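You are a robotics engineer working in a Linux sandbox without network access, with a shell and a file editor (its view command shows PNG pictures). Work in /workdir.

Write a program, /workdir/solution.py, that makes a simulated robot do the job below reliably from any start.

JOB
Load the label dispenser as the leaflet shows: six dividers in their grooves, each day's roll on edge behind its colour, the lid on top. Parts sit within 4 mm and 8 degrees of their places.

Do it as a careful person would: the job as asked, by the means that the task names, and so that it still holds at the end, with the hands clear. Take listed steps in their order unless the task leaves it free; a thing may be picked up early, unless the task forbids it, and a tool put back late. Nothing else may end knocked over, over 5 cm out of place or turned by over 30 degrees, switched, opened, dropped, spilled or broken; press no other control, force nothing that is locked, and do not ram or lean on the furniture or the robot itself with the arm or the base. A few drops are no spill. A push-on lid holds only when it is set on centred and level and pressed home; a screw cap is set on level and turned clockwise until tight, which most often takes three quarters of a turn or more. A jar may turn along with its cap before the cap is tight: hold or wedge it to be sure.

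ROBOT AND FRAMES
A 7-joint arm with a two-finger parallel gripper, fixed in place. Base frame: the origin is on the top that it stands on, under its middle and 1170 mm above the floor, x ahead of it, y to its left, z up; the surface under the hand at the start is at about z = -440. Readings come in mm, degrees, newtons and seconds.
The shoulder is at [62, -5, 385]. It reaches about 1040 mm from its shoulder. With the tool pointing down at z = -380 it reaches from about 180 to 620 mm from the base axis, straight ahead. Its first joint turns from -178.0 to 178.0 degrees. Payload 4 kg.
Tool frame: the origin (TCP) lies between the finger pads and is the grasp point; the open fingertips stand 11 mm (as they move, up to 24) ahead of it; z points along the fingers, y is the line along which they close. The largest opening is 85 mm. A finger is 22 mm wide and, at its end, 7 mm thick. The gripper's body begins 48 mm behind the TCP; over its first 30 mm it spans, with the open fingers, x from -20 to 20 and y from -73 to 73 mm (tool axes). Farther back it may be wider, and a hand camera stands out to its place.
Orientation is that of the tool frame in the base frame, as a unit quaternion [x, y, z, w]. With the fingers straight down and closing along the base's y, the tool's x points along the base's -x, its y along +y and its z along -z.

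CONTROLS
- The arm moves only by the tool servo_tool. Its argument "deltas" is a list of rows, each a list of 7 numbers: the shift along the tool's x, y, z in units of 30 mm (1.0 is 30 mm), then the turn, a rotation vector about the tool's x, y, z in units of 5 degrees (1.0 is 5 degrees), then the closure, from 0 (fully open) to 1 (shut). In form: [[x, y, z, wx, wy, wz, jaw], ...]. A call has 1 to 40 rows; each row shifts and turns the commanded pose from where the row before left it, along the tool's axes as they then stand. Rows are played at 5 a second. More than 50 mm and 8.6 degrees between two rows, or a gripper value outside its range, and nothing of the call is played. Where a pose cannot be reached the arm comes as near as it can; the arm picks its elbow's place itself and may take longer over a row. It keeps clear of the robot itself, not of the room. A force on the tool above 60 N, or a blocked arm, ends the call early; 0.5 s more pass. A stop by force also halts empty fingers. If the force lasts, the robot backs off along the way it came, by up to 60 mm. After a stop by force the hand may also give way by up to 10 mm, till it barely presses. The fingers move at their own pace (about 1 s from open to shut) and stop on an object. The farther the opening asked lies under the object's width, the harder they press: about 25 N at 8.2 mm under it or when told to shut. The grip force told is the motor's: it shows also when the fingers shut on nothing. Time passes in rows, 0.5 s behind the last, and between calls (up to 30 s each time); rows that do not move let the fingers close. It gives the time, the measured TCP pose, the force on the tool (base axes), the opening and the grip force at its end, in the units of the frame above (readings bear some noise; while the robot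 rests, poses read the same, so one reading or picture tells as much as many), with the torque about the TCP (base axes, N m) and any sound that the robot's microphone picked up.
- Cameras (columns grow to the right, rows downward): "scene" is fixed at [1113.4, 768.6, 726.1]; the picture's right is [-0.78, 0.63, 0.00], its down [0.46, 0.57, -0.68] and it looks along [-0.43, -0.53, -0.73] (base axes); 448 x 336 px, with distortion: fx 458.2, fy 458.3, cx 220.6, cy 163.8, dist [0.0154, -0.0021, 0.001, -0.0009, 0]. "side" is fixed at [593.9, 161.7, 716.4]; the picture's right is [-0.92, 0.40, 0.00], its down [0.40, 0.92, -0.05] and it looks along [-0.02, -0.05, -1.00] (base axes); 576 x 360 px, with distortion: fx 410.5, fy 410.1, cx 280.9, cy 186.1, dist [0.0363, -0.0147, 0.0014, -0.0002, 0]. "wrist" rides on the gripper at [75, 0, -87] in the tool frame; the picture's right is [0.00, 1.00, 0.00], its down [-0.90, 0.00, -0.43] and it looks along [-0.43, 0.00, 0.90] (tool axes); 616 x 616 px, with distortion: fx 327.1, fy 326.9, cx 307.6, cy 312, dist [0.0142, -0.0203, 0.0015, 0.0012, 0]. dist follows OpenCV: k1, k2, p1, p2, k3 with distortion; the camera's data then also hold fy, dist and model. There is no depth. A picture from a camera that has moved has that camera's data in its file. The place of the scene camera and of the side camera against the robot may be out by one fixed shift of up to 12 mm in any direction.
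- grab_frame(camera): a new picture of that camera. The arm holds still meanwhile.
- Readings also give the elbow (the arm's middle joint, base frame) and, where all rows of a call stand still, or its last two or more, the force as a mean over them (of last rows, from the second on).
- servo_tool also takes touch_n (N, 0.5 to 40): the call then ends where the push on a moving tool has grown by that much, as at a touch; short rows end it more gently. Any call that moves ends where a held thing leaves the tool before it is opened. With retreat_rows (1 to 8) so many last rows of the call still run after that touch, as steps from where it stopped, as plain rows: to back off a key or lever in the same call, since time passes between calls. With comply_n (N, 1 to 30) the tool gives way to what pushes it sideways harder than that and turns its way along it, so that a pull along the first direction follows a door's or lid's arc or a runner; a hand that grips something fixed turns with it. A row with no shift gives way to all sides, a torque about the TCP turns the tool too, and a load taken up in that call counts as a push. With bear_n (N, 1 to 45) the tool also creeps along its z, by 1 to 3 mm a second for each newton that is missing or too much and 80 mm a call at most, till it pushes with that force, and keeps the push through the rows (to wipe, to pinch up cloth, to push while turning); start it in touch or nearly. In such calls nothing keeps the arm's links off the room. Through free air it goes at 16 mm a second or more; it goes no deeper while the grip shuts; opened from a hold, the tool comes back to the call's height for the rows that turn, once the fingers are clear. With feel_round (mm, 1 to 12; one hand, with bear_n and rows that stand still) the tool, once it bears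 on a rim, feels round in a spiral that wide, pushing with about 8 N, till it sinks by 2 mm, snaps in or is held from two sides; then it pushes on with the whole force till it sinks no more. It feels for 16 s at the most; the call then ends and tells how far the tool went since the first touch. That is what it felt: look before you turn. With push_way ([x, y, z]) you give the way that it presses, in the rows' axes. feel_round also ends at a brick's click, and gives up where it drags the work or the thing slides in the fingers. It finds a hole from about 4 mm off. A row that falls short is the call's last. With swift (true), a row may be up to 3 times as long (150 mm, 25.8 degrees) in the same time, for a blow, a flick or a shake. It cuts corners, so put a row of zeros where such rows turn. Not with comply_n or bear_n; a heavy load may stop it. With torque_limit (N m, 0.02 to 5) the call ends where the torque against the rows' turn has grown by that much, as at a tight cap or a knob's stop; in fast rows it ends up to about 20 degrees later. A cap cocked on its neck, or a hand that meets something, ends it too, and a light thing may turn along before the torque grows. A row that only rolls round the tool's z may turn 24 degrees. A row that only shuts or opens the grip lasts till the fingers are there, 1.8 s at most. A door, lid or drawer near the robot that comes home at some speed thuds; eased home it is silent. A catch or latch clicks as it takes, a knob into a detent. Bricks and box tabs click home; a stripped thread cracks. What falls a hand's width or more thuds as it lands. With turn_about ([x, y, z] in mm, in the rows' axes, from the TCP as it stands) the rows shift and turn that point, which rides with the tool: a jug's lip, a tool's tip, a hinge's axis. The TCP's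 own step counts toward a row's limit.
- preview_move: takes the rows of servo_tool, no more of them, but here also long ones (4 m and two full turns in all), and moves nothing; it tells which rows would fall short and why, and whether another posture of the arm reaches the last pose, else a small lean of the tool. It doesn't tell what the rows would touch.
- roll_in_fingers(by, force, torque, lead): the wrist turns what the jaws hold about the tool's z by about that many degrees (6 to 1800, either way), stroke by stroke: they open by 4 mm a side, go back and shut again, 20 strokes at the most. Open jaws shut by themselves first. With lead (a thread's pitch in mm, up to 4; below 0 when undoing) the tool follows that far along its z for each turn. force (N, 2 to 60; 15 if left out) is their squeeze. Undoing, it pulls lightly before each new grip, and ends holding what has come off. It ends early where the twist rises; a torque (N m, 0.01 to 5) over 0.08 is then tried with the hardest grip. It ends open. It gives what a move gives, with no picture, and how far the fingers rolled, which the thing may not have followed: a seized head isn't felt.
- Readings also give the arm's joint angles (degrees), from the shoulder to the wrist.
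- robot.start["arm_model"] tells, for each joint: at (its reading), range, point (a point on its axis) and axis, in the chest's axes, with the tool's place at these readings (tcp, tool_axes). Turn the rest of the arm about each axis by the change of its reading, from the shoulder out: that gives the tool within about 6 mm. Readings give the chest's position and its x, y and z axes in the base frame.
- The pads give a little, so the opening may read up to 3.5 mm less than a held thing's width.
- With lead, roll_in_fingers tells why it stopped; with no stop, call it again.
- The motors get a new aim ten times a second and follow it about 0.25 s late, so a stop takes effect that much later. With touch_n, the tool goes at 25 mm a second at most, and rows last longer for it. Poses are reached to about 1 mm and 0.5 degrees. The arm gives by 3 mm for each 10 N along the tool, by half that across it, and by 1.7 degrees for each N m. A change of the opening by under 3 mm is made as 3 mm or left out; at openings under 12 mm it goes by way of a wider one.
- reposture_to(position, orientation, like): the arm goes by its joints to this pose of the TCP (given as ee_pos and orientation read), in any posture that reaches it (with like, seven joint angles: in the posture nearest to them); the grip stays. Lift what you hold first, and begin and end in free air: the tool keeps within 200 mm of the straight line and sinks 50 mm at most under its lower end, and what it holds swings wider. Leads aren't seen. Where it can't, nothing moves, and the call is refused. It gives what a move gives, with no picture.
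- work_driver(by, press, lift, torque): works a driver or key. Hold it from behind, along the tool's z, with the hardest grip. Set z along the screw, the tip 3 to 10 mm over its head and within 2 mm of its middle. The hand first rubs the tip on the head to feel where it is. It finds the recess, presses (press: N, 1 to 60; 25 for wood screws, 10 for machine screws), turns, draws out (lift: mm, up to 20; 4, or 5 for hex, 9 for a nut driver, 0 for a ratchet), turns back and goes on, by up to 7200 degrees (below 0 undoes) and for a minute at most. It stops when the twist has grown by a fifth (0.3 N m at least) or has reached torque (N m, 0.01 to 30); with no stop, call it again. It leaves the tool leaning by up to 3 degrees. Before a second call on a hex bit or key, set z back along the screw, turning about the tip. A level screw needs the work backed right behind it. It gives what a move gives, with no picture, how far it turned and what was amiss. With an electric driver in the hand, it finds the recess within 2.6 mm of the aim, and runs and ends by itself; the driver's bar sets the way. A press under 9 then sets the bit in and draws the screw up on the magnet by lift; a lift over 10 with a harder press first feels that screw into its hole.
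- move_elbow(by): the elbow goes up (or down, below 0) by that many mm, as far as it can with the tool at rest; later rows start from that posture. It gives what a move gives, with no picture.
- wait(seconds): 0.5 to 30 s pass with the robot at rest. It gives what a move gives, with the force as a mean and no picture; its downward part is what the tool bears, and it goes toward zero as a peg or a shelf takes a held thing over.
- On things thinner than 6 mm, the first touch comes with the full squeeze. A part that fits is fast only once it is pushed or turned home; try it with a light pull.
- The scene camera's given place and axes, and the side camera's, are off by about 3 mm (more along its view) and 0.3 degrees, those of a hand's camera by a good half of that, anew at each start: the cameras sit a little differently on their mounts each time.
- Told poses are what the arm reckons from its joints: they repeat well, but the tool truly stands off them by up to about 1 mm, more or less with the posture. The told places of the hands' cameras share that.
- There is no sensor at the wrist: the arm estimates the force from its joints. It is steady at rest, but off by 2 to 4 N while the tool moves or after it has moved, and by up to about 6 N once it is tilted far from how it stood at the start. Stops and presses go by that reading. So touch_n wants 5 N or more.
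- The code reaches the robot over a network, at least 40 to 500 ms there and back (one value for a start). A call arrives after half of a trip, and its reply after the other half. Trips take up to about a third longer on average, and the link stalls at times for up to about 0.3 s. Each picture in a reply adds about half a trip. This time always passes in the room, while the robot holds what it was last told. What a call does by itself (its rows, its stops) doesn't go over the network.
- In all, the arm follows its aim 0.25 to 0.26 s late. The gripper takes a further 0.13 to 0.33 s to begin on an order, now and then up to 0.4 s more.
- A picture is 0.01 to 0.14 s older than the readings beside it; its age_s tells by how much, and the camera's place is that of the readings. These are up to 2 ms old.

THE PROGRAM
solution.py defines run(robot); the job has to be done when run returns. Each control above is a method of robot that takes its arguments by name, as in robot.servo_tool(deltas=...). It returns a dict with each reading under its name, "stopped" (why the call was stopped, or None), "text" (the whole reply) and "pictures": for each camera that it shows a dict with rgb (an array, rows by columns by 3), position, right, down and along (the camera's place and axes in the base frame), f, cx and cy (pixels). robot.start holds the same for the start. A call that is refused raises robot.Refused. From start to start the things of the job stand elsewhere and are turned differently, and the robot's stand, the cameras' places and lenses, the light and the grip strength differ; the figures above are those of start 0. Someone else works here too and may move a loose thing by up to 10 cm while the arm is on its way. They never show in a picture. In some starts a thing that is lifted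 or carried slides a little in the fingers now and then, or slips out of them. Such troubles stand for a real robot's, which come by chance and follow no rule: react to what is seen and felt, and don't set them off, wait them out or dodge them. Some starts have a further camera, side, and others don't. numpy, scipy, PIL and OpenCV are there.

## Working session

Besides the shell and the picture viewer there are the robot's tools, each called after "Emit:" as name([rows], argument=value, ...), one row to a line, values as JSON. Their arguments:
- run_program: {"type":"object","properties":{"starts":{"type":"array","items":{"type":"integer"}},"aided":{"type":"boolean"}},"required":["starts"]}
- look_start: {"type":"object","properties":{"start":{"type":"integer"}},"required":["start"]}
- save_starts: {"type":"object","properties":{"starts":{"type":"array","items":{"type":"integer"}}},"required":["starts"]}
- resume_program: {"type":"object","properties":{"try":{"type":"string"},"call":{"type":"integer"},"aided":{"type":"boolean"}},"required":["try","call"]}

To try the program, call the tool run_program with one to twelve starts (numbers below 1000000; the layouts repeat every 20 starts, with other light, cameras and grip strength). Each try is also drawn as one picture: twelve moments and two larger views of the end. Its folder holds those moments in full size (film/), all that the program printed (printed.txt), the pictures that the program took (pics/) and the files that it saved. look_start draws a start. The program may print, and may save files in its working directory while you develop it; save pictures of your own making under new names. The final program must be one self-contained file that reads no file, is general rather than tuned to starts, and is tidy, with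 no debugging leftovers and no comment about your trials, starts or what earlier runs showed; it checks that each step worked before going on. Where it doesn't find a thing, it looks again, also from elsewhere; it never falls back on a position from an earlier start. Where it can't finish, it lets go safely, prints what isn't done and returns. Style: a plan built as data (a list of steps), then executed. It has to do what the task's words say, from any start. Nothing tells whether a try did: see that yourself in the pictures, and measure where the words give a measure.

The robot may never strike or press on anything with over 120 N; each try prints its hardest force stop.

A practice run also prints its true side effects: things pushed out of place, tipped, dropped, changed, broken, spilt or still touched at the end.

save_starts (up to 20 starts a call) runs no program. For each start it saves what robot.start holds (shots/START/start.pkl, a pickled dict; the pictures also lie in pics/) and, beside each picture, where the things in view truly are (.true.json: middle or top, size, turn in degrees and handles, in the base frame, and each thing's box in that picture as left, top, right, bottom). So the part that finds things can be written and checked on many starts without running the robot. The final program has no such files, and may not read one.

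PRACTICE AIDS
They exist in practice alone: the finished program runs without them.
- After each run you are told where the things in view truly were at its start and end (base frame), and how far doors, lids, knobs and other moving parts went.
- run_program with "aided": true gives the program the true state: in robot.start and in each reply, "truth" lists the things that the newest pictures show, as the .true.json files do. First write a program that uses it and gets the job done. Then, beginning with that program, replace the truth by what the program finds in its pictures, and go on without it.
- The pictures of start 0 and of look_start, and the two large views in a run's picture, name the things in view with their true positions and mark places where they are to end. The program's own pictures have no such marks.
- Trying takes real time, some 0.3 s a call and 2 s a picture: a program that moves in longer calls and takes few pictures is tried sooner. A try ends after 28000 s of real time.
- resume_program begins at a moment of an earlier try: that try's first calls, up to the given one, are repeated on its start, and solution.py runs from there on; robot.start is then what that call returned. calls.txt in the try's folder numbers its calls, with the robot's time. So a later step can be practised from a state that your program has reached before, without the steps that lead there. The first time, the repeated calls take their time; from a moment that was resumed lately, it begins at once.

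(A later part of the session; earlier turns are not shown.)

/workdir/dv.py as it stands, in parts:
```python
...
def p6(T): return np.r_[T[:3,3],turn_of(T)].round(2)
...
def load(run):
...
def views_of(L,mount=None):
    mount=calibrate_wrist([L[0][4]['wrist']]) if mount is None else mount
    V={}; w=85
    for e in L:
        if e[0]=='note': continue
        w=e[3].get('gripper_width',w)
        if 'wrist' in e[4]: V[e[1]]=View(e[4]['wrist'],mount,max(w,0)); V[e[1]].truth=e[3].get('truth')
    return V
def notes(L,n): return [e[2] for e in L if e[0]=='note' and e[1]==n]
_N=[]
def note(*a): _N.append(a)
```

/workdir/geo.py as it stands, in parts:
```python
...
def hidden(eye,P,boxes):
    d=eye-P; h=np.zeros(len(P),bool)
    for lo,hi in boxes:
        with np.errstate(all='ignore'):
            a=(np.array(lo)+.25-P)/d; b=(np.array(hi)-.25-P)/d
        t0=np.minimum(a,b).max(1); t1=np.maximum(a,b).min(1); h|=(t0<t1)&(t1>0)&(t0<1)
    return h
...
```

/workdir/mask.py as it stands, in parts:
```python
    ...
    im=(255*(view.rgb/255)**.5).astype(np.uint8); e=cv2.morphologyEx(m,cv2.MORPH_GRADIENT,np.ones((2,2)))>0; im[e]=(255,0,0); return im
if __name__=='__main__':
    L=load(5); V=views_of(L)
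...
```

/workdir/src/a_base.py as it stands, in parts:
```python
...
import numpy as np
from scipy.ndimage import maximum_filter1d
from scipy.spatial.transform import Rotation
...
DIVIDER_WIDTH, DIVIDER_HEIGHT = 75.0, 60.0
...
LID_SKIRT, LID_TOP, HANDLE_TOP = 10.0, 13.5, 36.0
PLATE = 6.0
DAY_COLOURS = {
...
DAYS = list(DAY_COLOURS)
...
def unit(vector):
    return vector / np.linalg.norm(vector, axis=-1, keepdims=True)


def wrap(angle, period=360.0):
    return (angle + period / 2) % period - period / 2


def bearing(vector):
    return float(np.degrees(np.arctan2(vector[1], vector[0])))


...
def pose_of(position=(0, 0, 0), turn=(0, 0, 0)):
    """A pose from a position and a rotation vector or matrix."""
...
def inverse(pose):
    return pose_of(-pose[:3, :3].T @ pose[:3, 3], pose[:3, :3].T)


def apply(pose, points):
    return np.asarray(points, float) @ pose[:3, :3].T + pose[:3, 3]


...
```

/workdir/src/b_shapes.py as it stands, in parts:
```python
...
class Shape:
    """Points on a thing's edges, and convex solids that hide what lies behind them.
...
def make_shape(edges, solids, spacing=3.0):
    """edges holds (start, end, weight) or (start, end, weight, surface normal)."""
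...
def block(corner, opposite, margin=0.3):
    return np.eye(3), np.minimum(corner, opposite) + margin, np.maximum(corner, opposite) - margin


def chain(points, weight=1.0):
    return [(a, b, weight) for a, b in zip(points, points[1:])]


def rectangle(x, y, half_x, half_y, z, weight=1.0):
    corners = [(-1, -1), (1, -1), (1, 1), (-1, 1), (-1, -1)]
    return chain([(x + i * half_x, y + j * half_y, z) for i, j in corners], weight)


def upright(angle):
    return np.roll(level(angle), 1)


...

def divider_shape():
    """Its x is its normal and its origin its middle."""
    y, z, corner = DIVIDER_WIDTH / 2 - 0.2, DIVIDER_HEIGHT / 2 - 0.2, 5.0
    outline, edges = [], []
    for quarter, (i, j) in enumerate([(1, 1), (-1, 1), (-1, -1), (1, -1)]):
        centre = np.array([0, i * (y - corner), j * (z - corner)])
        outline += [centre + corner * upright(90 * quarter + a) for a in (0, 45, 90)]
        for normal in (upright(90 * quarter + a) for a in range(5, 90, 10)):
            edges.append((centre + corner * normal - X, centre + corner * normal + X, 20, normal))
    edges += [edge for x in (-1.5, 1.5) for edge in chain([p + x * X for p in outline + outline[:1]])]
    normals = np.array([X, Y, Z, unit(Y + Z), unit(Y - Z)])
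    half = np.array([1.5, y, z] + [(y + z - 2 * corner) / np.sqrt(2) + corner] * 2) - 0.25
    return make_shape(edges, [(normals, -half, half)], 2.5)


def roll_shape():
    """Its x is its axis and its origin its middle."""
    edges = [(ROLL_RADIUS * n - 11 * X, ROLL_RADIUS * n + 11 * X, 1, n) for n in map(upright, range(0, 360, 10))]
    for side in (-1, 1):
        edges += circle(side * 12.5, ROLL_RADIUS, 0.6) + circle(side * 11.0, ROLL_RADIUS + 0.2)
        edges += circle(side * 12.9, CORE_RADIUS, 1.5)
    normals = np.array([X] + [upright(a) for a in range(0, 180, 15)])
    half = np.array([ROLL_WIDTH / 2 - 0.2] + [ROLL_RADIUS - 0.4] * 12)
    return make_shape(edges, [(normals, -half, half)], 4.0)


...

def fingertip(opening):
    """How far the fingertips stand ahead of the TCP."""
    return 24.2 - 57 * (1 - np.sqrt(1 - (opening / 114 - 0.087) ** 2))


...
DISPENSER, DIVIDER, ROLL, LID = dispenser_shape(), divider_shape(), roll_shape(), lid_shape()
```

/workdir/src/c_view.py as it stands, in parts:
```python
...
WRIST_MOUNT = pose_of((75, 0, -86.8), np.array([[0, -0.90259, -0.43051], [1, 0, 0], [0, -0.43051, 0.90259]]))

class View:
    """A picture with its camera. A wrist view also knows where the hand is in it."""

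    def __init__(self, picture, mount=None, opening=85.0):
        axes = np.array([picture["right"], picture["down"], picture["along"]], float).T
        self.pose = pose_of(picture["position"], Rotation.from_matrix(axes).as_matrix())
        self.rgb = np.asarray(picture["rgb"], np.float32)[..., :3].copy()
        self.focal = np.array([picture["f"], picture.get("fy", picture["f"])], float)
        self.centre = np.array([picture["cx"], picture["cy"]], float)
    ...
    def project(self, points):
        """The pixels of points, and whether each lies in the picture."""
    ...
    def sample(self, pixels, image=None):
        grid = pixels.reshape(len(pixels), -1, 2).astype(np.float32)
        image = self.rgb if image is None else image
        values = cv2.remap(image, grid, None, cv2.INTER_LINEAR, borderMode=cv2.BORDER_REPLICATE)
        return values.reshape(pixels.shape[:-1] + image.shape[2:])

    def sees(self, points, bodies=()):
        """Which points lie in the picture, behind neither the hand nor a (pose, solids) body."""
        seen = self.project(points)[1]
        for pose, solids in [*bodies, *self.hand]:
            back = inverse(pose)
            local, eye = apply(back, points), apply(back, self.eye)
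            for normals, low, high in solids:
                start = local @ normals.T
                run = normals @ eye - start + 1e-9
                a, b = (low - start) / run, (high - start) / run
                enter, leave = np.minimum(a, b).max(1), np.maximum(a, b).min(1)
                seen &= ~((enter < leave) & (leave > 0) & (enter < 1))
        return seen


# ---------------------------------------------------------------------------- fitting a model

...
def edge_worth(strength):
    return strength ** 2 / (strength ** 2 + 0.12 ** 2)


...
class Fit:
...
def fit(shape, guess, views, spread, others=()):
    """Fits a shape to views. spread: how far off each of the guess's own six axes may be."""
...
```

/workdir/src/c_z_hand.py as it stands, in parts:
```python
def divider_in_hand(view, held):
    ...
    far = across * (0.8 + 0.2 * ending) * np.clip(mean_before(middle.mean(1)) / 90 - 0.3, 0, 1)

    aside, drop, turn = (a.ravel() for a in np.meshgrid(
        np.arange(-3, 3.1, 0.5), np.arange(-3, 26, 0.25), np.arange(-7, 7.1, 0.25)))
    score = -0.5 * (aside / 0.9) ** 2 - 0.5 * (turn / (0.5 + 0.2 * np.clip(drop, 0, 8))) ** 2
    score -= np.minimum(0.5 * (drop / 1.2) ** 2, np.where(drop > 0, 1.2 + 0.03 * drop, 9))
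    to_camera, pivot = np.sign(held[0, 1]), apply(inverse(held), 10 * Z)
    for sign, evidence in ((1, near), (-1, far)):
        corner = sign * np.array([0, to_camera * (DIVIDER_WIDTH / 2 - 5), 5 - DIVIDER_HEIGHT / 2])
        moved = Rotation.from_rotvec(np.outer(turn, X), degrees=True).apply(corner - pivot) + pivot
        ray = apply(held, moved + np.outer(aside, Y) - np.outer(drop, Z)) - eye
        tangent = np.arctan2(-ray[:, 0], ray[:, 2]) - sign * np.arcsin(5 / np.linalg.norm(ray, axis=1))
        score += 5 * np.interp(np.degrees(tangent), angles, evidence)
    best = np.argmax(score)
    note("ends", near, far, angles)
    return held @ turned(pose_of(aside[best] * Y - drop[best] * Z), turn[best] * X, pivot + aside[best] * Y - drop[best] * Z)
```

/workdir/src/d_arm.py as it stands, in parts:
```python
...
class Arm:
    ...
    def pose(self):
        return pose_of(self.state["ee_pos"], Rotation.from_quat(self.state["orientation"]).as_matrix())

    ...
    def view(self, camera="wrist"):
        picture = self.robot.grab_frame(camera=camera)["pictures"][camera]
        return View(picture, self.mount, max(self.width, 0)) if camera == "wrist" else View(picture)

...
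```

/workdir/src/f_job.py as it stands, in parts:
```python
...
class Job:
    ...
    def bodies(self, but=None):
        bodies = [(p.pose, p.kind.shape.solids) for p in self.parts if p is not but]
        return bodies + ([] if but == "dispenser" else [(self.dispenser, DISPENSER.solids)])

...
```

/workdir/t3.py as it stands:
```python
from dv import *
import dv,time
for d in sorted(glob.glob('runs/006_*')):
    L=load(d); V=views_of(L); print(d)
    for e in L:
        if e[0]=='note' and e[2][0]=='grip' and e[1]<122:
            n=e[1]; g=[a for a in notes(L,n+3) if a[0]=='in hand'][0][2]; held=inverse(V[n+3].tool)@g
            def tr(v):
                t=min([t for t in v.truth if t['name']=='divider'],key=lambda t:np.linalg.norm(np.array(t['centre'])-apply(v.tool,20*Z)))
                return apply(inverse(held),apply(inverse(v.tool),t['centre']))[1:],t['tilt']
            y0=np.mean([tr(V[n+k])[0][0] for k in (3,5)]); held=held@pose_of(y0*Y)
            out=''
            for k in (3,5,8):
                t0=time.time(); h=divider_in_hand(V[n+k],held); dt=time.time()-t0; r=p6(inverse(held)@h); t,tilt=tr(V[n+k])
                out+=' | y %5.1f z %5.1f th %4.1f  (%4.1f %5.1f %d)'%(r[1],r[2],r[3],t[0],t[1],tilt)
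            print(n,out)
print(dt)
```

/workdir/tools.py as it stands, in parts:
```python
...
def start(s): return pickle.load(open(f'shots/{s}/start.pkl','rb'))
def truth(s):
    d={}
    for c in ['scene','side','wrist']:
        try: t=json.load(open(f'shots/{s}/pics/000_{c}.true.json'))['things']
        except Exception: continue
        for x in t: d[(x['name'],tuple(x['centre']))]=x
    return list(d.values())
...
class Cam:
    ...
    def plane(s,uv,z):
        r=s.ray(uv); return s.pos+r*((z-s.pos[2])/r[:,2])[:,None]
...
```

View /workdir/v/a.png

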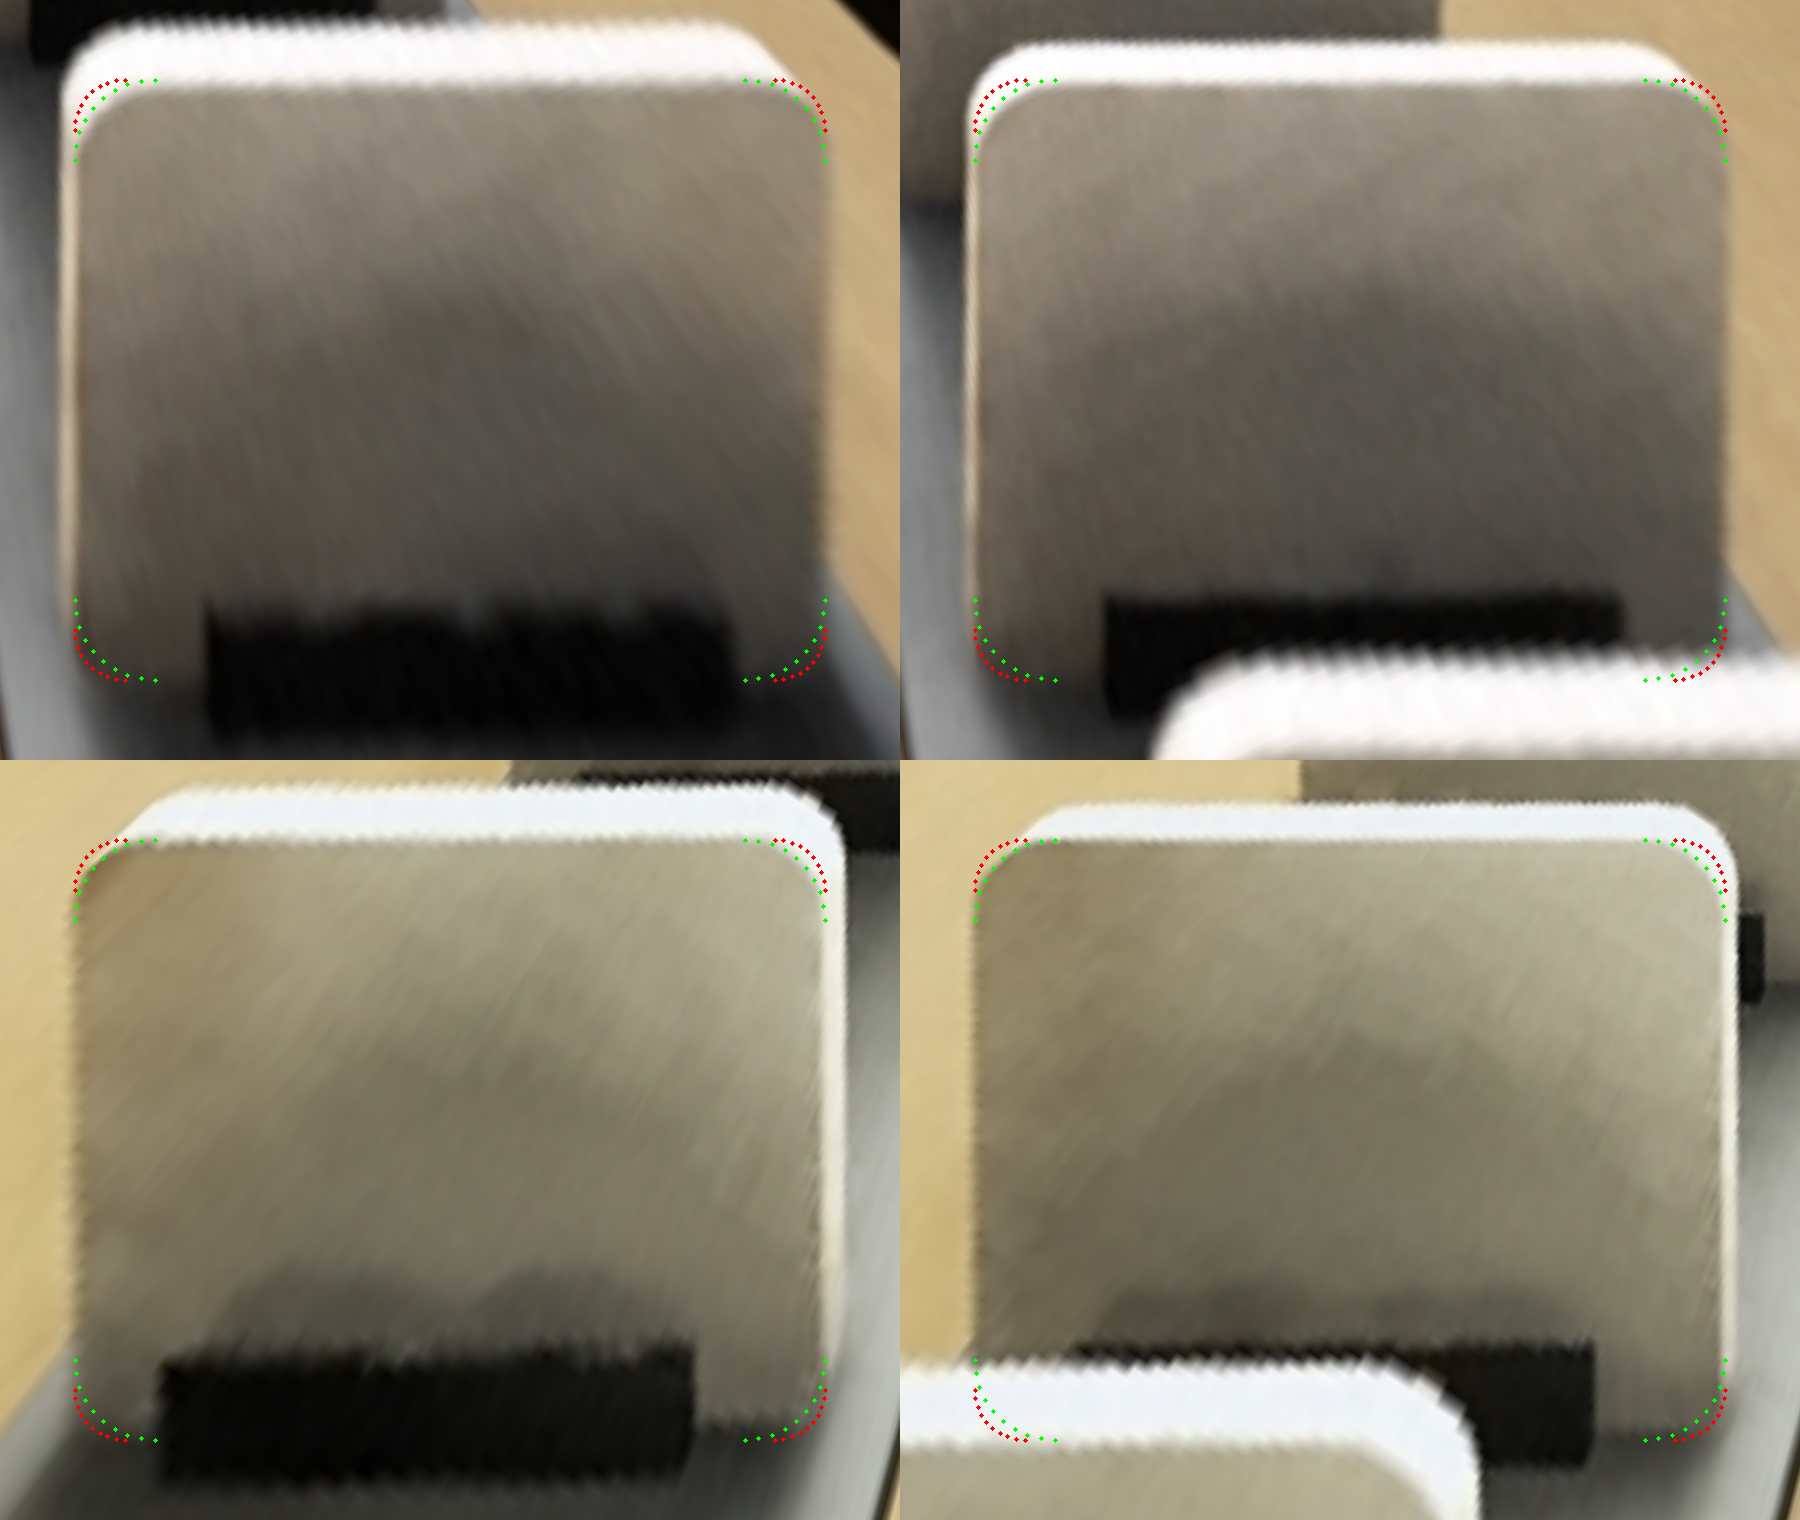

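```bash
cd /workdir && python - <<'E'
s=open('src/b_shapes.py').read()
a=s.index("def divider_shape"); b=s.index("def roll_shape")
s=s[:a]+'''def divider_corner(side, up):
    """The centre and the radius of one of a divider's corners."""
    radius = 8.0 if up > 0 else 0.5
    return np.array([0, side * (DIVIDER_WIDTH / 2 - radius), up * (DIVIDER_HEIGHT / 2 - radius)]), radius


def divider_shape():
    """Its x is its normal and its origin its middle."""
    outline, edges = [], []
    for quarter, corner in enumerate([(1, 1), (-1, 1), (-1, -1), (1, -1)]):
        centre, radius = divider_corner(*corner)
        outline += [centre + radius * upright(90 * quarter + a) for a in ((0, 30, 60, 90) if radius > 1 else (45,))]
        for normal in (upright(90 * quarter + a) for a in range(5, 90, 10)):
            edges.append((centre + radius * normal - X, centre + radius * normal + X, 8, normal))
    edges += [edge for x in (-1.5, 1.5) for edge in chain([p + x * X for p in outline + outline[:1]])]
    normals = np.array([X, Y, Z, unit(Z + Y), unit(Z - Y)])
    extents = np.array([p + x * X for p in outline for x in (-1.5, 1.5)]) @ normals.T
    return make_shape(edges, [(normals, extents.min(0) + 0.25, extents.max(0) - 0.25)], 2.5)


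'''+s[b:]
open('src/b_shapes.py','w').write(s)
s=open('src/c_z_hand.py').read()
s=s.replace("corner = sign * np.array([0, to_camera * (DIVIDER_WIDTH / 2 - 5), 5 - DIVIDER_HEIGHT / 2])","corner, radius = divider_corner(sign * to_camera, -sign)").replace("np.arcsin(5 /","np.arcsin(radius /")
open('src/c_z_hand.py','w').write(s)
E
python t3.py; cat > t2.py <<'E'
from dv import *
for d in sorted(glob.glob('runs/006_*')):
    L=load(d); V=views_of(L); print(d)
    for n in range(8,110,20):
        out=''
        for vs in ([n],[n+2],[n-20,n-18],[n-20,n+2]):
            if vs[0]<0: continue
            g0=notes(L,n)[0][3]
            ts=[t for t in V[n].truth if t['name']=='divider']
            t=min(ts,key=lambda t:np.linalg.norm(np.array(t['centre'])-g0[:3,3])); g=pose_of(t['centre'],t['yaw']*Z)
            f=fit(DIVIDER,g@pose_of((1,2,0)),[V[k] for k in vs],(3,3,.3,.1,.1,2),[(g@pose_of(33*j*X),DIVIDER.solids) for j in (-1,1,2)])
            r=p6(inverse(g)@f.pose); out+=' | %5.1f %5.1f %5.1f %4.1f s%.2f'%(*r[:3],r[5],f.support)
        print(n,out)
E
python t2.py
```

```text
runs/006_start0
13  | y   0.1 z   0.3 th  0.2  (-0.1   1.2 0) | y   0.5 z   0.2 th -0.0  ( 0.1   0.6 0) | y   0.0 z   0.5 th -0.0  ( 0.3   1.0 0)
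33  | y   0.1 z  -0.7 th  0.2  (-0.2   0.5 0) | y   0.5 z  -0.5 th -0.0  ( 0.2   0.4 0) | y   0.0 z   0.2 th -0.0  (-0.3   0.4 0)
53  | y   0.1 z -10.0 th  0.2  ( 0.2  -8.8 1) | y   0.1 z  -9.5 th  0.2  (-0.2  -9.4 1) | y   2.6 z -11.9 th  4.2  ( 0.7  -9.3 0)
73  | y   0.5 z   0.0 th  0.0  (-0.4   0.4 1) | y   0.5 z  -0.2 th  0.0  ( 0.4   0.7 0) | y   0.0 z   0.2 th  0.0  ( 0.7   0.5 0)
93  | y   0.0 z  -0.5 th -0.0  ( 0.0  -0.7 0) | y   0.1 z  -0.8 th  0.2  (-0.0  -0.8 0) | y   0.1 z  -0.5 th  0.2  ( 0.2  -0.6 0)
113  | y   0.1 z   0.3 th  0.2  (-0.3   1.3 0) | y   0.5 z  -0.2 th  0.0  ( 0.3   0.7 0) | y   1.6 z   0.5 th  0.2  ( 0.5   1.5 3)
runs/006_start12
13  | y  -0.7 z  -0.2 th -0.5  (-0.4   1.1 0) | y  -0.5 z   0.0 th  0.0  ( 0.4   1.1 0) | y  -0.2 z  -6.2 th -0.5  ( 0.4  -4.8 1)
33  | y  -0.6 z  -1.5 th -0.2  ( 0.1  -0.8 0) | y   0.0 z  -1.2 th  0.0  (-0.1  -1.0 0) | y   0.6 z  -0.8 th  0.2  ( 0.4  -1.0 0)
53  | y   0.0 z   0.0 th -0.0  ( 0.1   1.1 0) | y   0.0 z   0.0 th -0.0  (-0.1   1.3 0) | y   0.0 z   0.0 th -0.0  ( 0.9   1.2 0)
73  | y   0.0 z   0.0 th -0.0  (-0.2   0.9 0) | y  -0.1 z   0.0 th -0.2  ( 0.2   1.3 0) | y   0.0 z   0.0 th -0.0  ( 0.4   0.6 0)
93  | y  -0.7 z  -1.2 th -0.5  (-0.0   0.1 0) | y  -0.6 z  -1.5 th -0.2  ( 0.0  -0.8 0) | y   0.1 z  -0.8 th  0.2  (-0.6  -0.5 0)
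113  | y  -1.0 z  -0.8 th -0.0  (-0.1   0.6 0) | y  -0.5 z  -0.2 th -0.0  ( 0.1   0.8 0) | y   0.0 z   0.0 th -0.0  (-0.8   0.5 0)
runs/006_start5
13  | y   0.5 z  -0.5 th -0.0  (-0.1   1.3 0) | y   0.5 z  -0.2 th -0.0  ( 0.1   0.7 0) | y   0.6 z  -0.2 th  0.2  ( 0.4   1.7 0)
33  | y   0.5 z  -0.2 th  0.0  (-0.2   0.9 0) | y   0.5 z  -0.8 th  0.0  ( 0.2   0.3 0) | y  -0.1 z  -0.3 th -0.2  (-0.1   0.6 0)
53  | y   0.1 z  -1.0 th  0.2  ( 0.1   0.9 0) | y   0.0 z  -0.2 th -0.0  (-0.1   0.5 0) | y  -0.5 z  -0.5 th -0.0  (-0.3   0.3 0)
73  | y   0.1 z   1.0 th  0.2  (-0.1   0.9 0) | y   0.1 z  -0.7 th  0.2  ( 0.1   0.4 0) | y   1.1 z  -0.2 th  0.2  ( 0.6   1.1 2)
93  | y  -2.2 z   0.8 th -0.5  ( 0.3  -0.4 0) | y  -0.5 z  -0.2 th -0.0  (-0.3   0.4 0) | y   0.1 z  -0.3 th  0.2  (-0.4  -0.3 0)
runs/006_start7
13  | y   0.0 z  -0.8 th  0.0  (-0.4   0.2 0) | y   0.0 z  -0.8 th  0.0  ( 0.4   0.2 0) | y   0.0 z  -0.8 th  0.0  ( 0.0   0.1 0)
33  | y  -0.5 z  -0.2 th  0.0  (-0.0   1.7 0) | y  -0.0 z   0.2 th  0.0  ( 0.0   1.8 0) | y  -0.5 z   0.0 th  0.0  (-0.4   1.6 0)
53  | y  -0.1 z  -0.7 th -0.2  (-0.1   0.4 0) | y  -0.5 z  -1.0 th -0.0  ( 0.1   0.8 0) | y   0.1 z  -0.5 th  0.2  (-0.3   0.4 0)
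73  | y   0.0 z   0.2 th -0.0  (-0.0   1.3 0) | y   0.0 z   0.0 th -0.0  ( 0.0   1.4 0) | y   0.0 z   0.0 th -0.0  (-0.2   1.4 0)
93  | y  -0.0 z -13.8 th -0.0  ( 0.5 -11.9 1) | y  -0.0 z -13.8 th -0.0  (-0.5 -12.1 1) | y  -0.3 z -13.7 th -0.8  ( 0.4 -11.8 0)
113  | y  -0.1 z -19.2 th -0.2  (-0.1 -18.5 0) | y  -0.2 z -19.7 th -0.5  ( 0.1 -17.8 0) | y  -1.6 z -20.8 th -3.0  (-0.1 -18.1 1)
0.02689337730407715
runs/006_start0
8  |  -0.0   0.0   0.0  0.4 s0.77 |  -0.2   0.2  -0.1  0.2 s0.85
28  |   0.1   1.0   0.0  0.4 s0.92 |   0.1   0.8  -0.1  0.2 s0.88 |   0.8   0.9  -0.1  0.1 s0.81 |   0.3   0.3   0.4  0.2 s0.71
48  |  -0.6  -0.1   0.0  0.3 s0.89 |  -0.6   0.2  -0.0  0.3 s0.89 |   0.2   0.1  -0.1  0.1 s0.78 |  -0.4  -0.2   0.3  0.2 s0.70
68  |   0.2  -0.3  -0.0  0.2 s0.92 |  -0.2  -0.1  -0.0  0.4 s0.82 |   0.4  -0.3  -0.1  0.2 s0.79 |   0.1  -0.6   0.3  0.2 s0.78
88  |  -0.1  -0.1   0.0  0.4 s0.92 |  -0.2   0.0  -0.0  0.4 s0.85 |  -0.2   0.3  -0.1  0.1 s0.81 |  -0.2   0.1  -0.1  0.3 s0.83
108  |   0.4  -0.1  -0.1  0.4 s0.91 |   0.4  -0.5   0.0  0.2 s0.91 |   0.8  -0.5  -0.1  0.1 s0.77 |   0.5  -0.8   0.2  0.1 s0.80
runs/006_start12
8  |  -0.5   7.4   0.0  0.4 s0.61 |  -0.5   7.9   0.0  0.7 s0.57
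28  |  -0.8   7.5   0.0  0.5 s0.64 |  -0.8   7.3   0.0  0.7 s0.59 |  -0.3   0.1  -0.1  0.4 s0.75 |  -0.5   0.2   0.1  0.4 s0.70
48  |  -1.0   7.3   0.0  0.4 s0.57 |  -1.1   7.4   0.0  1.0 s0.62 |  -0.6   0.1  -0.1  0.5 s0.78 |  -0.8   0.5  -0.0  0.6 s0.73
68  |  -0.1   7.4   0.0  0.5 s0.62 |  -0.5   7.5  -0.0  1.4 s0.51 |   1.0   0.2  -0.1  0.4 s0.75 |   0.2   1.2   0.4  0.9 s0.51
88  |  -0.8   7.5   0.0  0.7 s0.58 |  -0.8   7.9   0.0  1.4 s0.53 |  -0.3   0.2   0.0  0.6 s0.77 |  -0.4   0.4  -0.1  0.7 s0.67
108  |  -1.0   6.9   0.0 -0.2 s0.64 |  -1.3   7.4   0.0  0.3 s0.63 |  -0.8  -0.3   0.0 -0.2 s0.74 |  -1.1   0.1   0.0 -0.0 s0.75
runs/006_start5
8  |  -0.4  -0.3  -0.0  0.4 s0.89 |  -0.5  -0.5  -0.1  0.3 s0.87
28  |  -0.0  -1.6  -0.0  0.1 s0.84 |  -0.4  -2.0   0.0  0.2 s0.87 |  -0.4  -1.1  -0.1  0.1 s0.78 |  -0.4  -1.3  -0.1  0.2 s0.84
48  |   0.2  -1.0  -0.0  0.2 s0.93 |   0.0  -1.6   0.0  0.2 s0.88 |   0.5  -1.0  -0.2  0.0 s0.75 |   0.2  -1.6   0.2  0.2 s0.78
68  |   0.4  -1.1  -0.1  0.1 s0.92 |   0.4  -1.8   0.1  0.1 s0.89 |  -0.1  -0.8  -0.1  0.2 s0.79 |   0.4  -0.5  -0.3  0.2 s0.82
88  |   0.0  -0.6   0.0  0.0 s0.96 |   0.0  -1.1  -0.1  0.0 s0.94 |   0.2  -0.9  -0.1  0.2 s0.80 |   0.1  -1.0  -0.0  0.1 s0.85Traceback (most recent call last):
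  File "/workdir/t2.py", line 8, in <module>
    g0=notes(L,n)[0][3]
       ~~~~~~~~~~^^^
IndexError: list index out of range
```

```bash
cd /workdir && mv src/c_z_hand.py src/c_z_held.py && cat > src/c_zz_find.py <<'E'
# ---------------------------------------------------------------------------- finding things

def ground_grid(centre, half, cell):
    steps = np.arange(-half, half + cell / 2, cell)
    x, y = np.meshgrid(centre[0] + steps, centre[1] + steps)
    return np.stack([x, y, np.full_like(x, centre[2])], -1)


def rectify(view, grid):
    """The picture laid on a grid of points, and which of these it shows."""
    image = view.sample(view.project(grid)[0], cv2.GaussianBlur(view.rgb, (0, 0), 0.8))
    return image, view.sees(grid.reshape(-1, 3)).reshape(grid.shape[:2])


def sight_point(view, height):
    """Where a camera's axis meets a level plane."""
    axis = view.pose[:3, 2]
    return view.eye + axis * (height - view.eye[2]) / axis[2]


def table_height(scene, views, heights):
    """The height at which the colours of the scene picture agree best with those of other views."""
    def pattern(view, grid):
        image, seen = rectify(view, grid)
        tint = image / (image.sum(2, keepdims=True) + 60)
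        tint = np.dstack([tint[..., 0] - tint[..., 2], tint[..., 0] - tint[..., 1]]) * seen[..., None]
        around = cv2.GaussianBlur(tint, (0, 0), 6) / (cv2.GaussianBlur(seen * 1.0, (0, 0), 6) + 1e-6)[..., None]
        return np.tanh((tint - around) / 0.06) * seen[..., None]

    def agreement(height):
        grid = ground_grid(sight_point(scene, height), 420, 10)
        reference = pattern(scene, grid)
        others = [pattern(view, grid) for view in views]
        return sum((reference * other).sum() / np.sqrt((other ** 2).sum() * (reference ** 2).sum() + 1e3) for other in others)

    scores = [agreement(height) for height in heights]
    note("sweep", scores)
    return float(heights[np.argmax(scores)])
E
cat > t2.py <<'E'
from dv import *
import dv,time
for s in range(20):
    S=start(s); sc=View(S['pictures']['scene']); w=View(S['pictures']['wrist'],WRIST_MOUNT); z=S['ee_pos'][2]
    H=np.arange(z-800,z-120,10); t0=time.time(); h=table_height(sc,[w],H); sco=np.array(dv._N[-1][1])
    T={t['name']:t for t in truth(s)}; h0=T['label dispenser']['foot_top_z'][0]
    print(s,round(h-h0),sco.max().round(2),sco[abs(H-h)>70].max().round(2),'aim-disp',(sight_point(sc,h0)-T['label dispenser']['centre'])[:2].round(),'guess',(sight_point(sc,z-400)-T['label dispenser']['centre'])[:2].round(),round(time.time()-t0,1))
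E
python t2.py
```

```text
0 21 0.45 0.1 aim-disp [-184. -129.] guess [-89. -13.] 0.8
1 14 0.31 0.1 aim-disp [-95. -78.] guess [-105. -109.] 0.8
2 10 0.56 0.1 aim-disp [-173.  222.] guess [-64.  64.] 0.8
3 10 0.64 0.06 aim-disp [-91. 296.] guess [-27. 115.] 0.9
4 10 0.65 0.07 aim-disp [-164.  -11.] guess [-97.  90.] 0.8
5 20 0.4 0.05 aim-disp [-116. -146.] guess [-49. -45.] 0.8
6 20 0.6 0.17 aim-disp [-120.   84.] guess [-40.  21.] 0.8
7 6 0.42 0.12 aim-disp [38.  7.] guess [106.  64.] 0.8
8 10 0.3 0.09 aim-disp [-304. -236.] guess [-152.  -78.] 0.8
9 0 0.61 0.08 aim-disp [-191.  287.] guess [-93. 114.] 0.8
10 10 0.49 0.16 aim-disp [49. 23.] guess [110.  90.] 0.8
11 25 0.33 0.24 aim-disp [25. 14.] guess [96. 80.] 0.8
12 21 0.13 0.05 aim-disp [ 2. 73.] guess [ 18. 121.] 0.8
13 0 0.25 0.09 aim-disp [-232. -369.] guess [-103. -140.] 0.8
14 19 0.51 0.13 aim-disp [-87.  97.] guess [-17. -14.] 0.8
15 0 0.51 0.05 aim-disp [-196.  280.] guess [-54.  98.] 0.9
16 0 0.64 0.12 aim-disp [-181.  251.] guess [-99. 135.] 0.8
17 10 0.56 0.1 aim-disp [-157.   87.] guess [-78. 158.] 0.8
18 20 0.18 0.15 aim-disp [-419. -298.] guess [-256. -139.] 0.8
19 4 0.28 0.2 aim-disp [ 26. 117.] guess [ 82. 297.] 0.8
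```

```bash
cd /workdir && cat >> src/c_zz_find.py <<'E'


class EdgeMaps:
    """A view's edges laid on level planes over the table, sorted by their direction."""
    CELL, LAYER, DIRECTIONS = 3.0, 7.0, 12

    def __init__(self, view, centre, half):
        self.view, self.centre, self.half, self.layers = view, np.array(centre, float), half, {}
        self.colour = cv2.GaussianBlur(view.rgb, (0, 0), 0.7)

    def layer(self, index):
        if index not in self.layers:
            grid = ground_grid(self.centre + index * self.LAYER * Z, self.half, self.CELL)
            coarse = grid[::3, ::3]
            seen = self.view.sees(coarse.reshape(-1, 3)).reshape(coarse.shape[:2]).astype(np.uint8)
            seen = cv2.resize(cv2.erode(seen, None), grid.shape[:2], interpolation=cv2.INTER_NEAREST)
            image = self.view.sample(self.view.project(grid)[0], self.colour)
            dx, dy = (cv2.Scharr(image, -1, *d) / 16 / (40 + image.mean(2, keepdims=True)) for d in ((1, 0), (0, 1)))
            xx, yy, xy = (dx * dx).sum(2), (dy * dy).sum(2), (dx * dy).sum(2)
            normal, worth = np.arctan2(2 * xy, xx - yy), edge_worth(0.6 * np.sqrt(xx + yy))
            maps = np.array([cv2.dilate(worth * np.exp(4 * (-np.cos(normal - a) - 1)), np.ones((2, 2)))
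                             for a in np.linspace(0, 2 * np.pi, self.DIRECTIONS, endpoint=False, dtype=np.float32)])
            maps = np.array([cv2.GaussianBlur(m, (0, 0), 0.8) for m in maps - 0.8 * maps.mean(0)])
            self.layers[index] = np.pad(maps * seen, ((0, 0), (50, 50), (50, 50)))
        return self.layers[index]

    def match(self, shape, rest, period):
        """For each cell, how well the shape in its resting pose matches there, and at what yaw."""
        points, tangents = apply(rest, shape.points), shape.tangents @ rest[:3, :3].T
        on_top = ~hidden(points, 500 * Z, [(rest, shape.solids)]) & (np.abs(tangents[:, 2]) < 0.5)
        on_top &= np.abs(shape.normals @ rest[2, :3]) < 0.1
        chosen = np.flatnonzero(on_top)[::max(1, on_top.sum() // 110)]
        size = len(self.layer(0)[0]) - 100
        best, best_yaw = np.full((size, size), -1.0), np.zeros((size, size))
        for yaw in np.arange(0, period, 4 if np.abs(points).max() > 80 else 7.5):
            total = np.zeros((size, size), np.float32)
            for point, tangent in zip(apply(pose_of(turn=yaw * Z), points[chosen]), tangents[chosen]):
                column, row = np.rint(point[:2] / self.CELL).astype(int) + 50
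                direction = round((bearing(tangent) + yaw) * self.DIRECTIONS / 180) % self.DIRECTIONS
                total += self.layer(round(point[2] / self.LAYER))[direction, row:row + size, column:column + size]
            best_yaw[total > best * len(chosen)] = yaw
            best = np.maximum(best, total / len(chosen))
        return best, best_yaw

    def candidates(self, shape, rest, period, count, bonus=0.0):
        score, yaw = self.match(shape, rest, period)
        score, grid = score + bonus, ground_grid(self.centre, self.half, self.CELL)
        cells = np.argwhere(score == maximum_filter(score, 9))
        cells = sorted(map(tuple, cells), key=lambda cell: -score[cell])[:count]
        return [Fit(pose_of(grid[cell], yaw[cell] * Z) @ rest, score[cell]) for cell in cells]
E
python - <<'E'
s=open('src/c_view.py').read()
a=s.index("        seen = self.project(points)[1]\n"); b=s.index("# ---------------------------------------------------------------------------- fitting")
s=s[:a]+"        return self.project(points)[1] & ~hidden(points, self.eye, [*bodies, *self.hand])\n\n\n"+s[b:]
s=s.replace('''class View:''','''def hidden(points, eye, bodies):
    """Which points lie behind one of the (pose, solids) bodies."""
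    behind = np.zeros(len(points), bool)
    for pose, solids in bodies:
        back = inverse(pose)
        local, local_eye = apply(back, points), apply(back, eye)
        for normals, low, high in solids:
            start = local @ normals.T
            run = normals @ local_eye - start + 1e-9
            a, b = (low - start) / run, (high - start) / run
            enter, leave = np.minimum(a, b).max(1), np.maximum(a, b).min(1)
            behind |= (enter < leave) & (leave > 0) & (enter < 1)
    return behind


class View:''').replace('''behind neither the hand nor a (pose, solids) body''','behind neither the hand nor one of the bodies')
open('src/c_view.py','w').write(s)
s=open('src/a_base.py').read().replace("import maximum_filter1d","import maximum_filter"); open('src/a_base.py','w').write(s)
s=open('src/c_z_held.py').read().replace("maximum_filter1d","maximum_filter"); open('src/c_z_held.py','w').write(s)
s=open('src/b_shapes.py').read()
s=s.replace('''def fingertip(''','''def rack_shape(filled):
    """The rack, with a divider in each of the given slots. Its origin lies under its middle."""
    edges = rectangle(0, 0, RACK_SIZE[0], RACK_SIZE[1], PLATE)
    solids = [block((*-RACK_SIZE, 0), (*RACK_SIZE, PLATE))]
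    for x in RACK_PITCH * np.arange(-2.5, 3):
        edges += rectangle(x, 0, 3.5, 24, 14, 0.5)
    parts = [(make_shape(edges, solids), 0 * X)] + [(DIVIDER, rack_slot(k)[:3, 3]) for k in filled]
    return Shape(np.vstack([s.points + at for s, at in parts]), np.vstack([s.tangents for s, _ in parts]),
                 np.hstack([s.weights for s, _ in parts]), np.vstack([s.normals for s, _ in parts]),
                 [(n, low + n @ at, high + n @ at) for s, at in parts for n, low, high in s.solids])


def rack_slot(k):
    return pose_of((RACK_PITCH * (k - 2.5), 0, PLATE + DIVIDER_HEIGHT / 2))


def fingertip(''')
open('src/b_shapes.py','w').write(s)
s=open('src/a_base.py').read().replace("PLATE = 6.0","PLATE, RACK_PITCH, RACK_SIZE = 6.0, 33.0, np.array([97.0, 45.0])"); open('src/a_base.py','w').write(s)
E
cat > t4.py <<'E'
from dv import *
import time
def testset():
    out=[]
    for d in sorted(glob.glob('runs/006_*')):
        L=load(d); V=views_of(L); s=int(d.split('start')[1])
        out+=[(f'{s}/{n}',V[n],truth(s)) for n in (3,5)]
    for s in range(20):
        S=start(s); out.append((str(s),View(S['pictures']['wrist'],WRIST_MOUNT),truth(s)))
    return out
def poses(T):
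    D=[t for t in T if t['name']=='label dispenser'][0]; h=D['foot_top_z'][0]
    o={'disp':pose_of((*D['centre'][:2],h),D['yaw']*Z)}
    dv=[t for t in T if t['name']=='divider']; c=np.array([t['centre'] for t in dv]); o['rack']=pose_of((*(c.max(0)+c.min(0))[:2]/2,h),dv[0]['yaw']*Z)
    for t in T:
        if 'lid' in t['name']: o['lid']=pose_of((*t['centre'][:2],h),t['yaw']*Z)
        if 'label roll' in t['name']: o[t['name'].split()[0].capitalize()]=pose_of((*t['centre'][:2],h+33.5),(t['yaw']+90)*Z)
    return h,o
if __name__=='__main__':
  RACK=rack_shape(range(6))
  for name,v,T in testset():
    h,P=poses(T); t0=time.time(); out=''
    for key,sh,dh in (('disp',DISPENSER,12),('lid',LID,0),('rack',RACK,0)):
        if key!='rack': M=EdgeMaps(v,P['disp'][:3,3]+(30,40,dh),480)
        if v.sees(apply(P[key],sh.points)).mean()<.7: out+=f' | {key} unseen'; continue
        C=M.candidates(sh,np.eye(4),180,8)
        ok=[np.linalg.norm((c.pose-P[key])[:2,3])<16 and abs(wrap(bearing(c.pose[:3,0])-bearing(P[key][:3,0]),180))<8 for c in C]
        k=ok.index(True) if any(ok) else -1
        out+=f' | {key} rank {k} {C[k].support:.2f} vs {max(c.support for c,o in zip(C,ok) if not o):.2f}'
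    C=M.candidates(ROLL,pose_of(33.5*Z),180,60); r=[]
    for d in DAYS:
        ok=[np.linalg.norm((c.pose-P[d])[:2,3])<9 and abs(wrap(bearing(c.pose[:3,0])-bearing(P[d][:3,0]),180))<16 for c in C]
        r.append(ok.index(True) if any(ok) else -1)
    print(name,out,r,round(time.time()-t0,1))
E
python t4.py
```

```text
0/3  | disp rank 0 0.36 vs 0.26 | lid rank 0 0.49 vs 0.39 | rack rank 0 0.50 vs 0.49 [30, -1, -1, 52, 19, 48, 25] 1.0
0/5  | disp rank 0 0.38 vs 0.30 | lid rank 0 0.56 vs 0.41 | rack rank 0 0.45 vs 0.42 [-1, -1, -1, -1, -1, -1, -1] 1.0
12/3  | disp rank 0 0.32 vs 0.27 | lid rank 0 0.46 vs 0.38 | rack rank 2 0.39 vs 0.43 [19, -1, -1, -1, -1, 58, -1] 1.0
12/5  | disp rank 0 0.33 vs 0.26 | lid rank 0 0.45 vs 0.37 | rack rank 2 0.37 vs 0.40 [17, -1, -1, -1, -1, 51, -1] 1.0
5/3  | disp rank 0 0.36 vs 0.28 | lid rank 0 0.51 vs 0.39 | rack rank 0 0.56 vs 0.52 [20, 23, 41, -1, 11, 43, -1] 1.0
5/5  | disp rank 0 0.38 vs 0.31 | lid rank 0 0.58 vs 0.41 | rack rank 1 0.47 vs 0.48 [-1, 39, -1, -1, 34, -1, -1] 1.0
7/3  | disp rank 0 0.32 vs 0.25 | lid rank 0 0.50 vs 0.39 | rack rank 2 0.34 vs 0.39 [20, -1, -1, -1, -1, 53, -1] 1.0
7/5  | disp rank 0 0.32 vs 0.25 | lid rank 0 0.50 vs 0.39 | rack rank 2 0.34 vs 0.39 [22, -1, -1, -1, -1, 53, -1] 1.0
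0  | disp rank 0 0.38 vs 0.28 | lid rank 0 0.52 vs 0.42 | rack rank 0 0.53 vs 0.48 [-1, -1, 59, -1, -1, -1, -1] 0.9
1  | disp rank 1 0.28 vs 0.29 | lid rank 0 0.58 vs 0.37 | rack unseen [-1, -1, -1, -1, -1, -1, -1] 0.8
2  | disp rank 0 0.38 vs 0.29 | lid rank 0 0.55 vs 0.39 | rack rank 0 0.52 vs 0.46 [14, 15, 22, 38, 13, 5, -1] 1.0
3  | disp rank 0 0.36 vs 0.32 | lid rank 0 0.52 vs 0.37 | rack rank 0 0.54 vs 0.44 [44, 53, 26, -1, 36, -1, -1] 0.9
4  | disp rank 0 0.33 vs 0.29 | lid rank 0 0.52 vs 0.39 | rack rank 0 0.58 vs 0.48 [-1, -1, -1, -1, -1, -1, -1] 1.0
5  | disp rank 0 0.38 vs 0.33 | lid rank 0 0.57 vs 0.40 | rack rank 0 0.53 vs 0.52 [10, 5, 3, -1, 4, 0, -1] 0.9
6  | disp rank 0 0.37 vs 0.32 | lid rank 0 0.54 vs 0.40 | rack rank 0 0.49 vs 0.48 [6, 21, 20, -1, 12, 0, -1] 1.0
7  | disp rank 0 0.40 vs 0.28 | lid rank 0 0.52 vs 0.38 | rack rank 2 0.35 vs 0.39 [-1, -1, -1, -1, -1, -1, -1] 1.1
8  | disp rank 0 0.39 vs 0.27 | lid rank 0 0.53 vs 0.41 | rack rank 0 0.50 vs 0.47 [38, 17, 43, -1, 27, 8, -1] 0.9
9  | disp rank 0 0.33 vs 0.28 | lid rank 0 0.54 vs 0.36 | rack rank 0 0.48 vs 0.42 [38, -1, 46, -1, 45, -1, -1] 1.0
10  | disp rank 0 0.35 vs 0.28 | lid rank 0 0.54 vs 0.36 | rack rank 0 0.51 vs 0.46 [-1, -1, -1, -1, -1, -1, -1] 1.2
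11  | disp rank 0 0.39 vs 0.30 | lid rank 0 0.50 vs 0.37 | rack rank 0 0.58 vs 0.53 [-1, -1, -1, -1, -1, -1, -1] 1.1
12  | disp unseen | lid unseen | rack unseen [-1, -1, -1, -1, -1, -1, -1] 0.3
13  | disp rank 0 0.41 vs 0.30 | lid rank 0 0.54 vs 0.37 | rack unseen [11, 2, -1, -1, -1, 0, -1] 0.8
14  | disp rank 0 0.33 vs 0.26 | lid rank 0 0.49 vs 0.38 | rack unseen [7, 2, 17, -1, 6, 0, -1] 0.8
15  | disp rank 1 0.31 vs 0.32 | lid rank 0 0.48 vs 0.35 | rack rank 0 0.57 vs 0.53 [21, 39, 43, -1, 30, -1, -1] 1.0
16  | disp rank 1 0.34 vs 0.35 | lid rank 0 0.50 vs 0.38 | rack rank 0 0.50 vs 0.42 [57, -1, 58, -1, -1, -1, -1] 1.0
17  | disp rank 0 0.40 vs 0.37 | lid rank 0 0.54 vs 0.43 | rack rank 0 0.51 vs 0.43 [-1, -1, -1, -1, -1, -1, -1] 1.0
18  | disp rank 0 0.33 vs 0.27 | lid rank 0 0.51 vs 0.34 | rack unseen [14, 1, 15, -1, -1, 0, -1] 0.8
19  | disp unseen | lid rank 0 0.45 vs 0.29 | rack rank 0 0.46 vs 0.42 [-1, -1, -1, -1, -1, -1, -1] 0.8
```

```bash
cd /workdir && cat > t5.py <<'E'
from t4 import *
def ink(c):
    c=c[np.argsort(c.min(1))[:max(1,len(c)*2//5)]]; return np.median(c,0)
band=np.array([x*X+27.5*upright(a) for x in np.arange(-9,10,3) for a in range(0,360,6)])
core=np.array([s*13*X+r*upright(a) for s in (-1,1) for r in (5,10,15) for a in range(0,360,30)])
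rows=[];names=[]
for name,v,T in testset():
    h,P=poses(T); row=[];row2=[]
    if '/3' in name: continue
    B=[(P[d],ROLL.solids) for d in DAYS]
    for d in DAYS:
        f=fit(ROLL,P[d],[v],(2,2,1,0,0,1),[b for b in B if b[0] is not P[d]])
        for pts,r,nrm in ((band,row,unit(band*(0,1,1))),(core,row2,unit(core*(1,0,0)))):
            W=apply(f.pose,pts); ok=v.sees(W,B)&((nrm*unit(apply(inverse(f.pose),v.eye)-pts)).sum(1)>(.6 if pts is band else .25))
            r.append(ink(v.sample(v.project(W[ok])[0])) if ok.sum()>8 else np.full(3,255.))
    rows.append(row+row2); names.append(name)
    print(name,np.array(row).round().astype(int).tolist())
im=cv2.resize(np.array(rows).astype(np.uint8),None,fx=60,fy=30,interpolation=0); Image.fromarray(im).save('v/a.png')
E
python t5.py
```

```text
0/5 [[56, 97, 174], [143, 128, 26], [217, 52, 48], [168, 93, 46], [70, 161, 81], [243, 160, 70], [45, 38, 37]]
12/5 [[71, 124, 219], [255, 255, 255], [193, 40, 37], [193, 141, 102], [255, 255, 255], [255, 255, 255], [100, 100, 99]]
5/5 [[34, 78, 157], [179, 168, 32], [200, 53, 49], [255, 255, 255], [47, 155, 69], [219, 135, 59], [255, 255, 255]]
7/5 [[60, 120, 202], [141, 127, 42], [234, 84, 73], [255, 255, 255], [81, 187, 93], [245, 219, 116], [56, 50, 43]]
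0 [[118, 171, 232], [208, 196, 62], [234, 105, 99], [218, 162, 123], [146, 236, 160], [248, 233, 127], [118, 112, 106]]
1 [[50, 97, 173], [212, 185, 29], [208, 49, 43], [255, 255, 255], [87, 162, 87], [222, 168, 66], [255, 255, 255]]
2 [[57, 117, 198], [154, 146, 48], [181, 54, 56], [141, 106, 82], [84, 170, 109], [211, 147, 55], [53, 54, 56]]
3 [[89, 132, 208], [171, 156, 45], [228, 76, 73], [190, 138, 105], [118, 200, 130], [247, 199, 106], [117, 110, 106]]
4 [[83, 133, 209], [255, 255, 255], [211, 84, 85], [179, 141, 121], [119, 193, 139], [255, 255, 255], [95, 93, 96]]
5 [[85, 131, 197], [128, 116, 26], [190, 76, 69], [152, 113, 92], [112, 185, 129], [222, 173, 87], [78, 80, 76]]
6 [[124, 169, 234], [174, 160, 62], [237, 122, 123], [194, 159, 134], [146, 223, 165], [247, 218, 140], [139, 138, 139]]
7 [[255, 255, 255], [255, 255, 255], [255, 255, 255], [255, 255, 255], [255, 255, 255], [255, 255, 255], [255, 255, 255]]
8 [[104, 152, 205], [155, 122, 30], [225, 86, 79], [182, 128, 95], [123, 194, 125], [244, 195, 100], [102, 90, 80]]
9 [[119, 164, 231], [206, 189, 84], [239, 109, 100], [201, 153, 108], [149, 223, 149], [255, 255, 255], [133, 125, 116]]
10 [[29, 79, 171], [255, 255, 255], [200, 37, 33], [255, 255, 255], [255, 255, 255], [255, 255, 255], [255, 255, 255]]
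11 [[255, 255, 255], [255, 255, 255], [255, 255, 255], [255, 255, 255], [255, 255, 255], [255, 255, 255], [255, 255, 255]]
12 [[255, 255, 255], [255, 255, 255], [230, 148, 150], [255, 255, 255], [255, 255, 255], [244, 190, 80], [255, 255, 255]]
13 [[119, 184, 233], [203, 193, 97], [226, 100, 94], [207, 165, 132], [145, 237, 171], [246, 234, 131], [127, 124, 125]]
14 [[122, 167, 217], [163, 148, 70], [235, 105, 99], [188, 137, 106], [147, 218, 156], [249, 204, 133], [130, 122, 114]]
15 [[86, 137, 208], [179, 172, 47], [211, 84, 82], [180, 138, 109], [114, 196, 131], [228, 189, 98], [107, 107, 103]]
16 [[107, 155, 224], [187, 176, 49], [235, 106, 99], [204, 160, 125], [143, 213, 150], [243, 198, 114], [118, 114, 108]]
17 [[119, 165, 217], [255, 255, 255], [225, 75, 64], [192, 146, 108], [159, 209, 141], [255, 255, 255], [255, 255, 255]]
18 [[111, 151, 206], [133, 125, 48], [207, 100, 99], [163, 131, 109], [125, 196, 142], [225, 184, 110], [103, 107, 103]]
19 [[255, 255, 255], [255, 255, 255], [255, 255, 255], [255, 255, 255], [255, 255, 255], [255, 255, 255], [255, 255, 255]]
```

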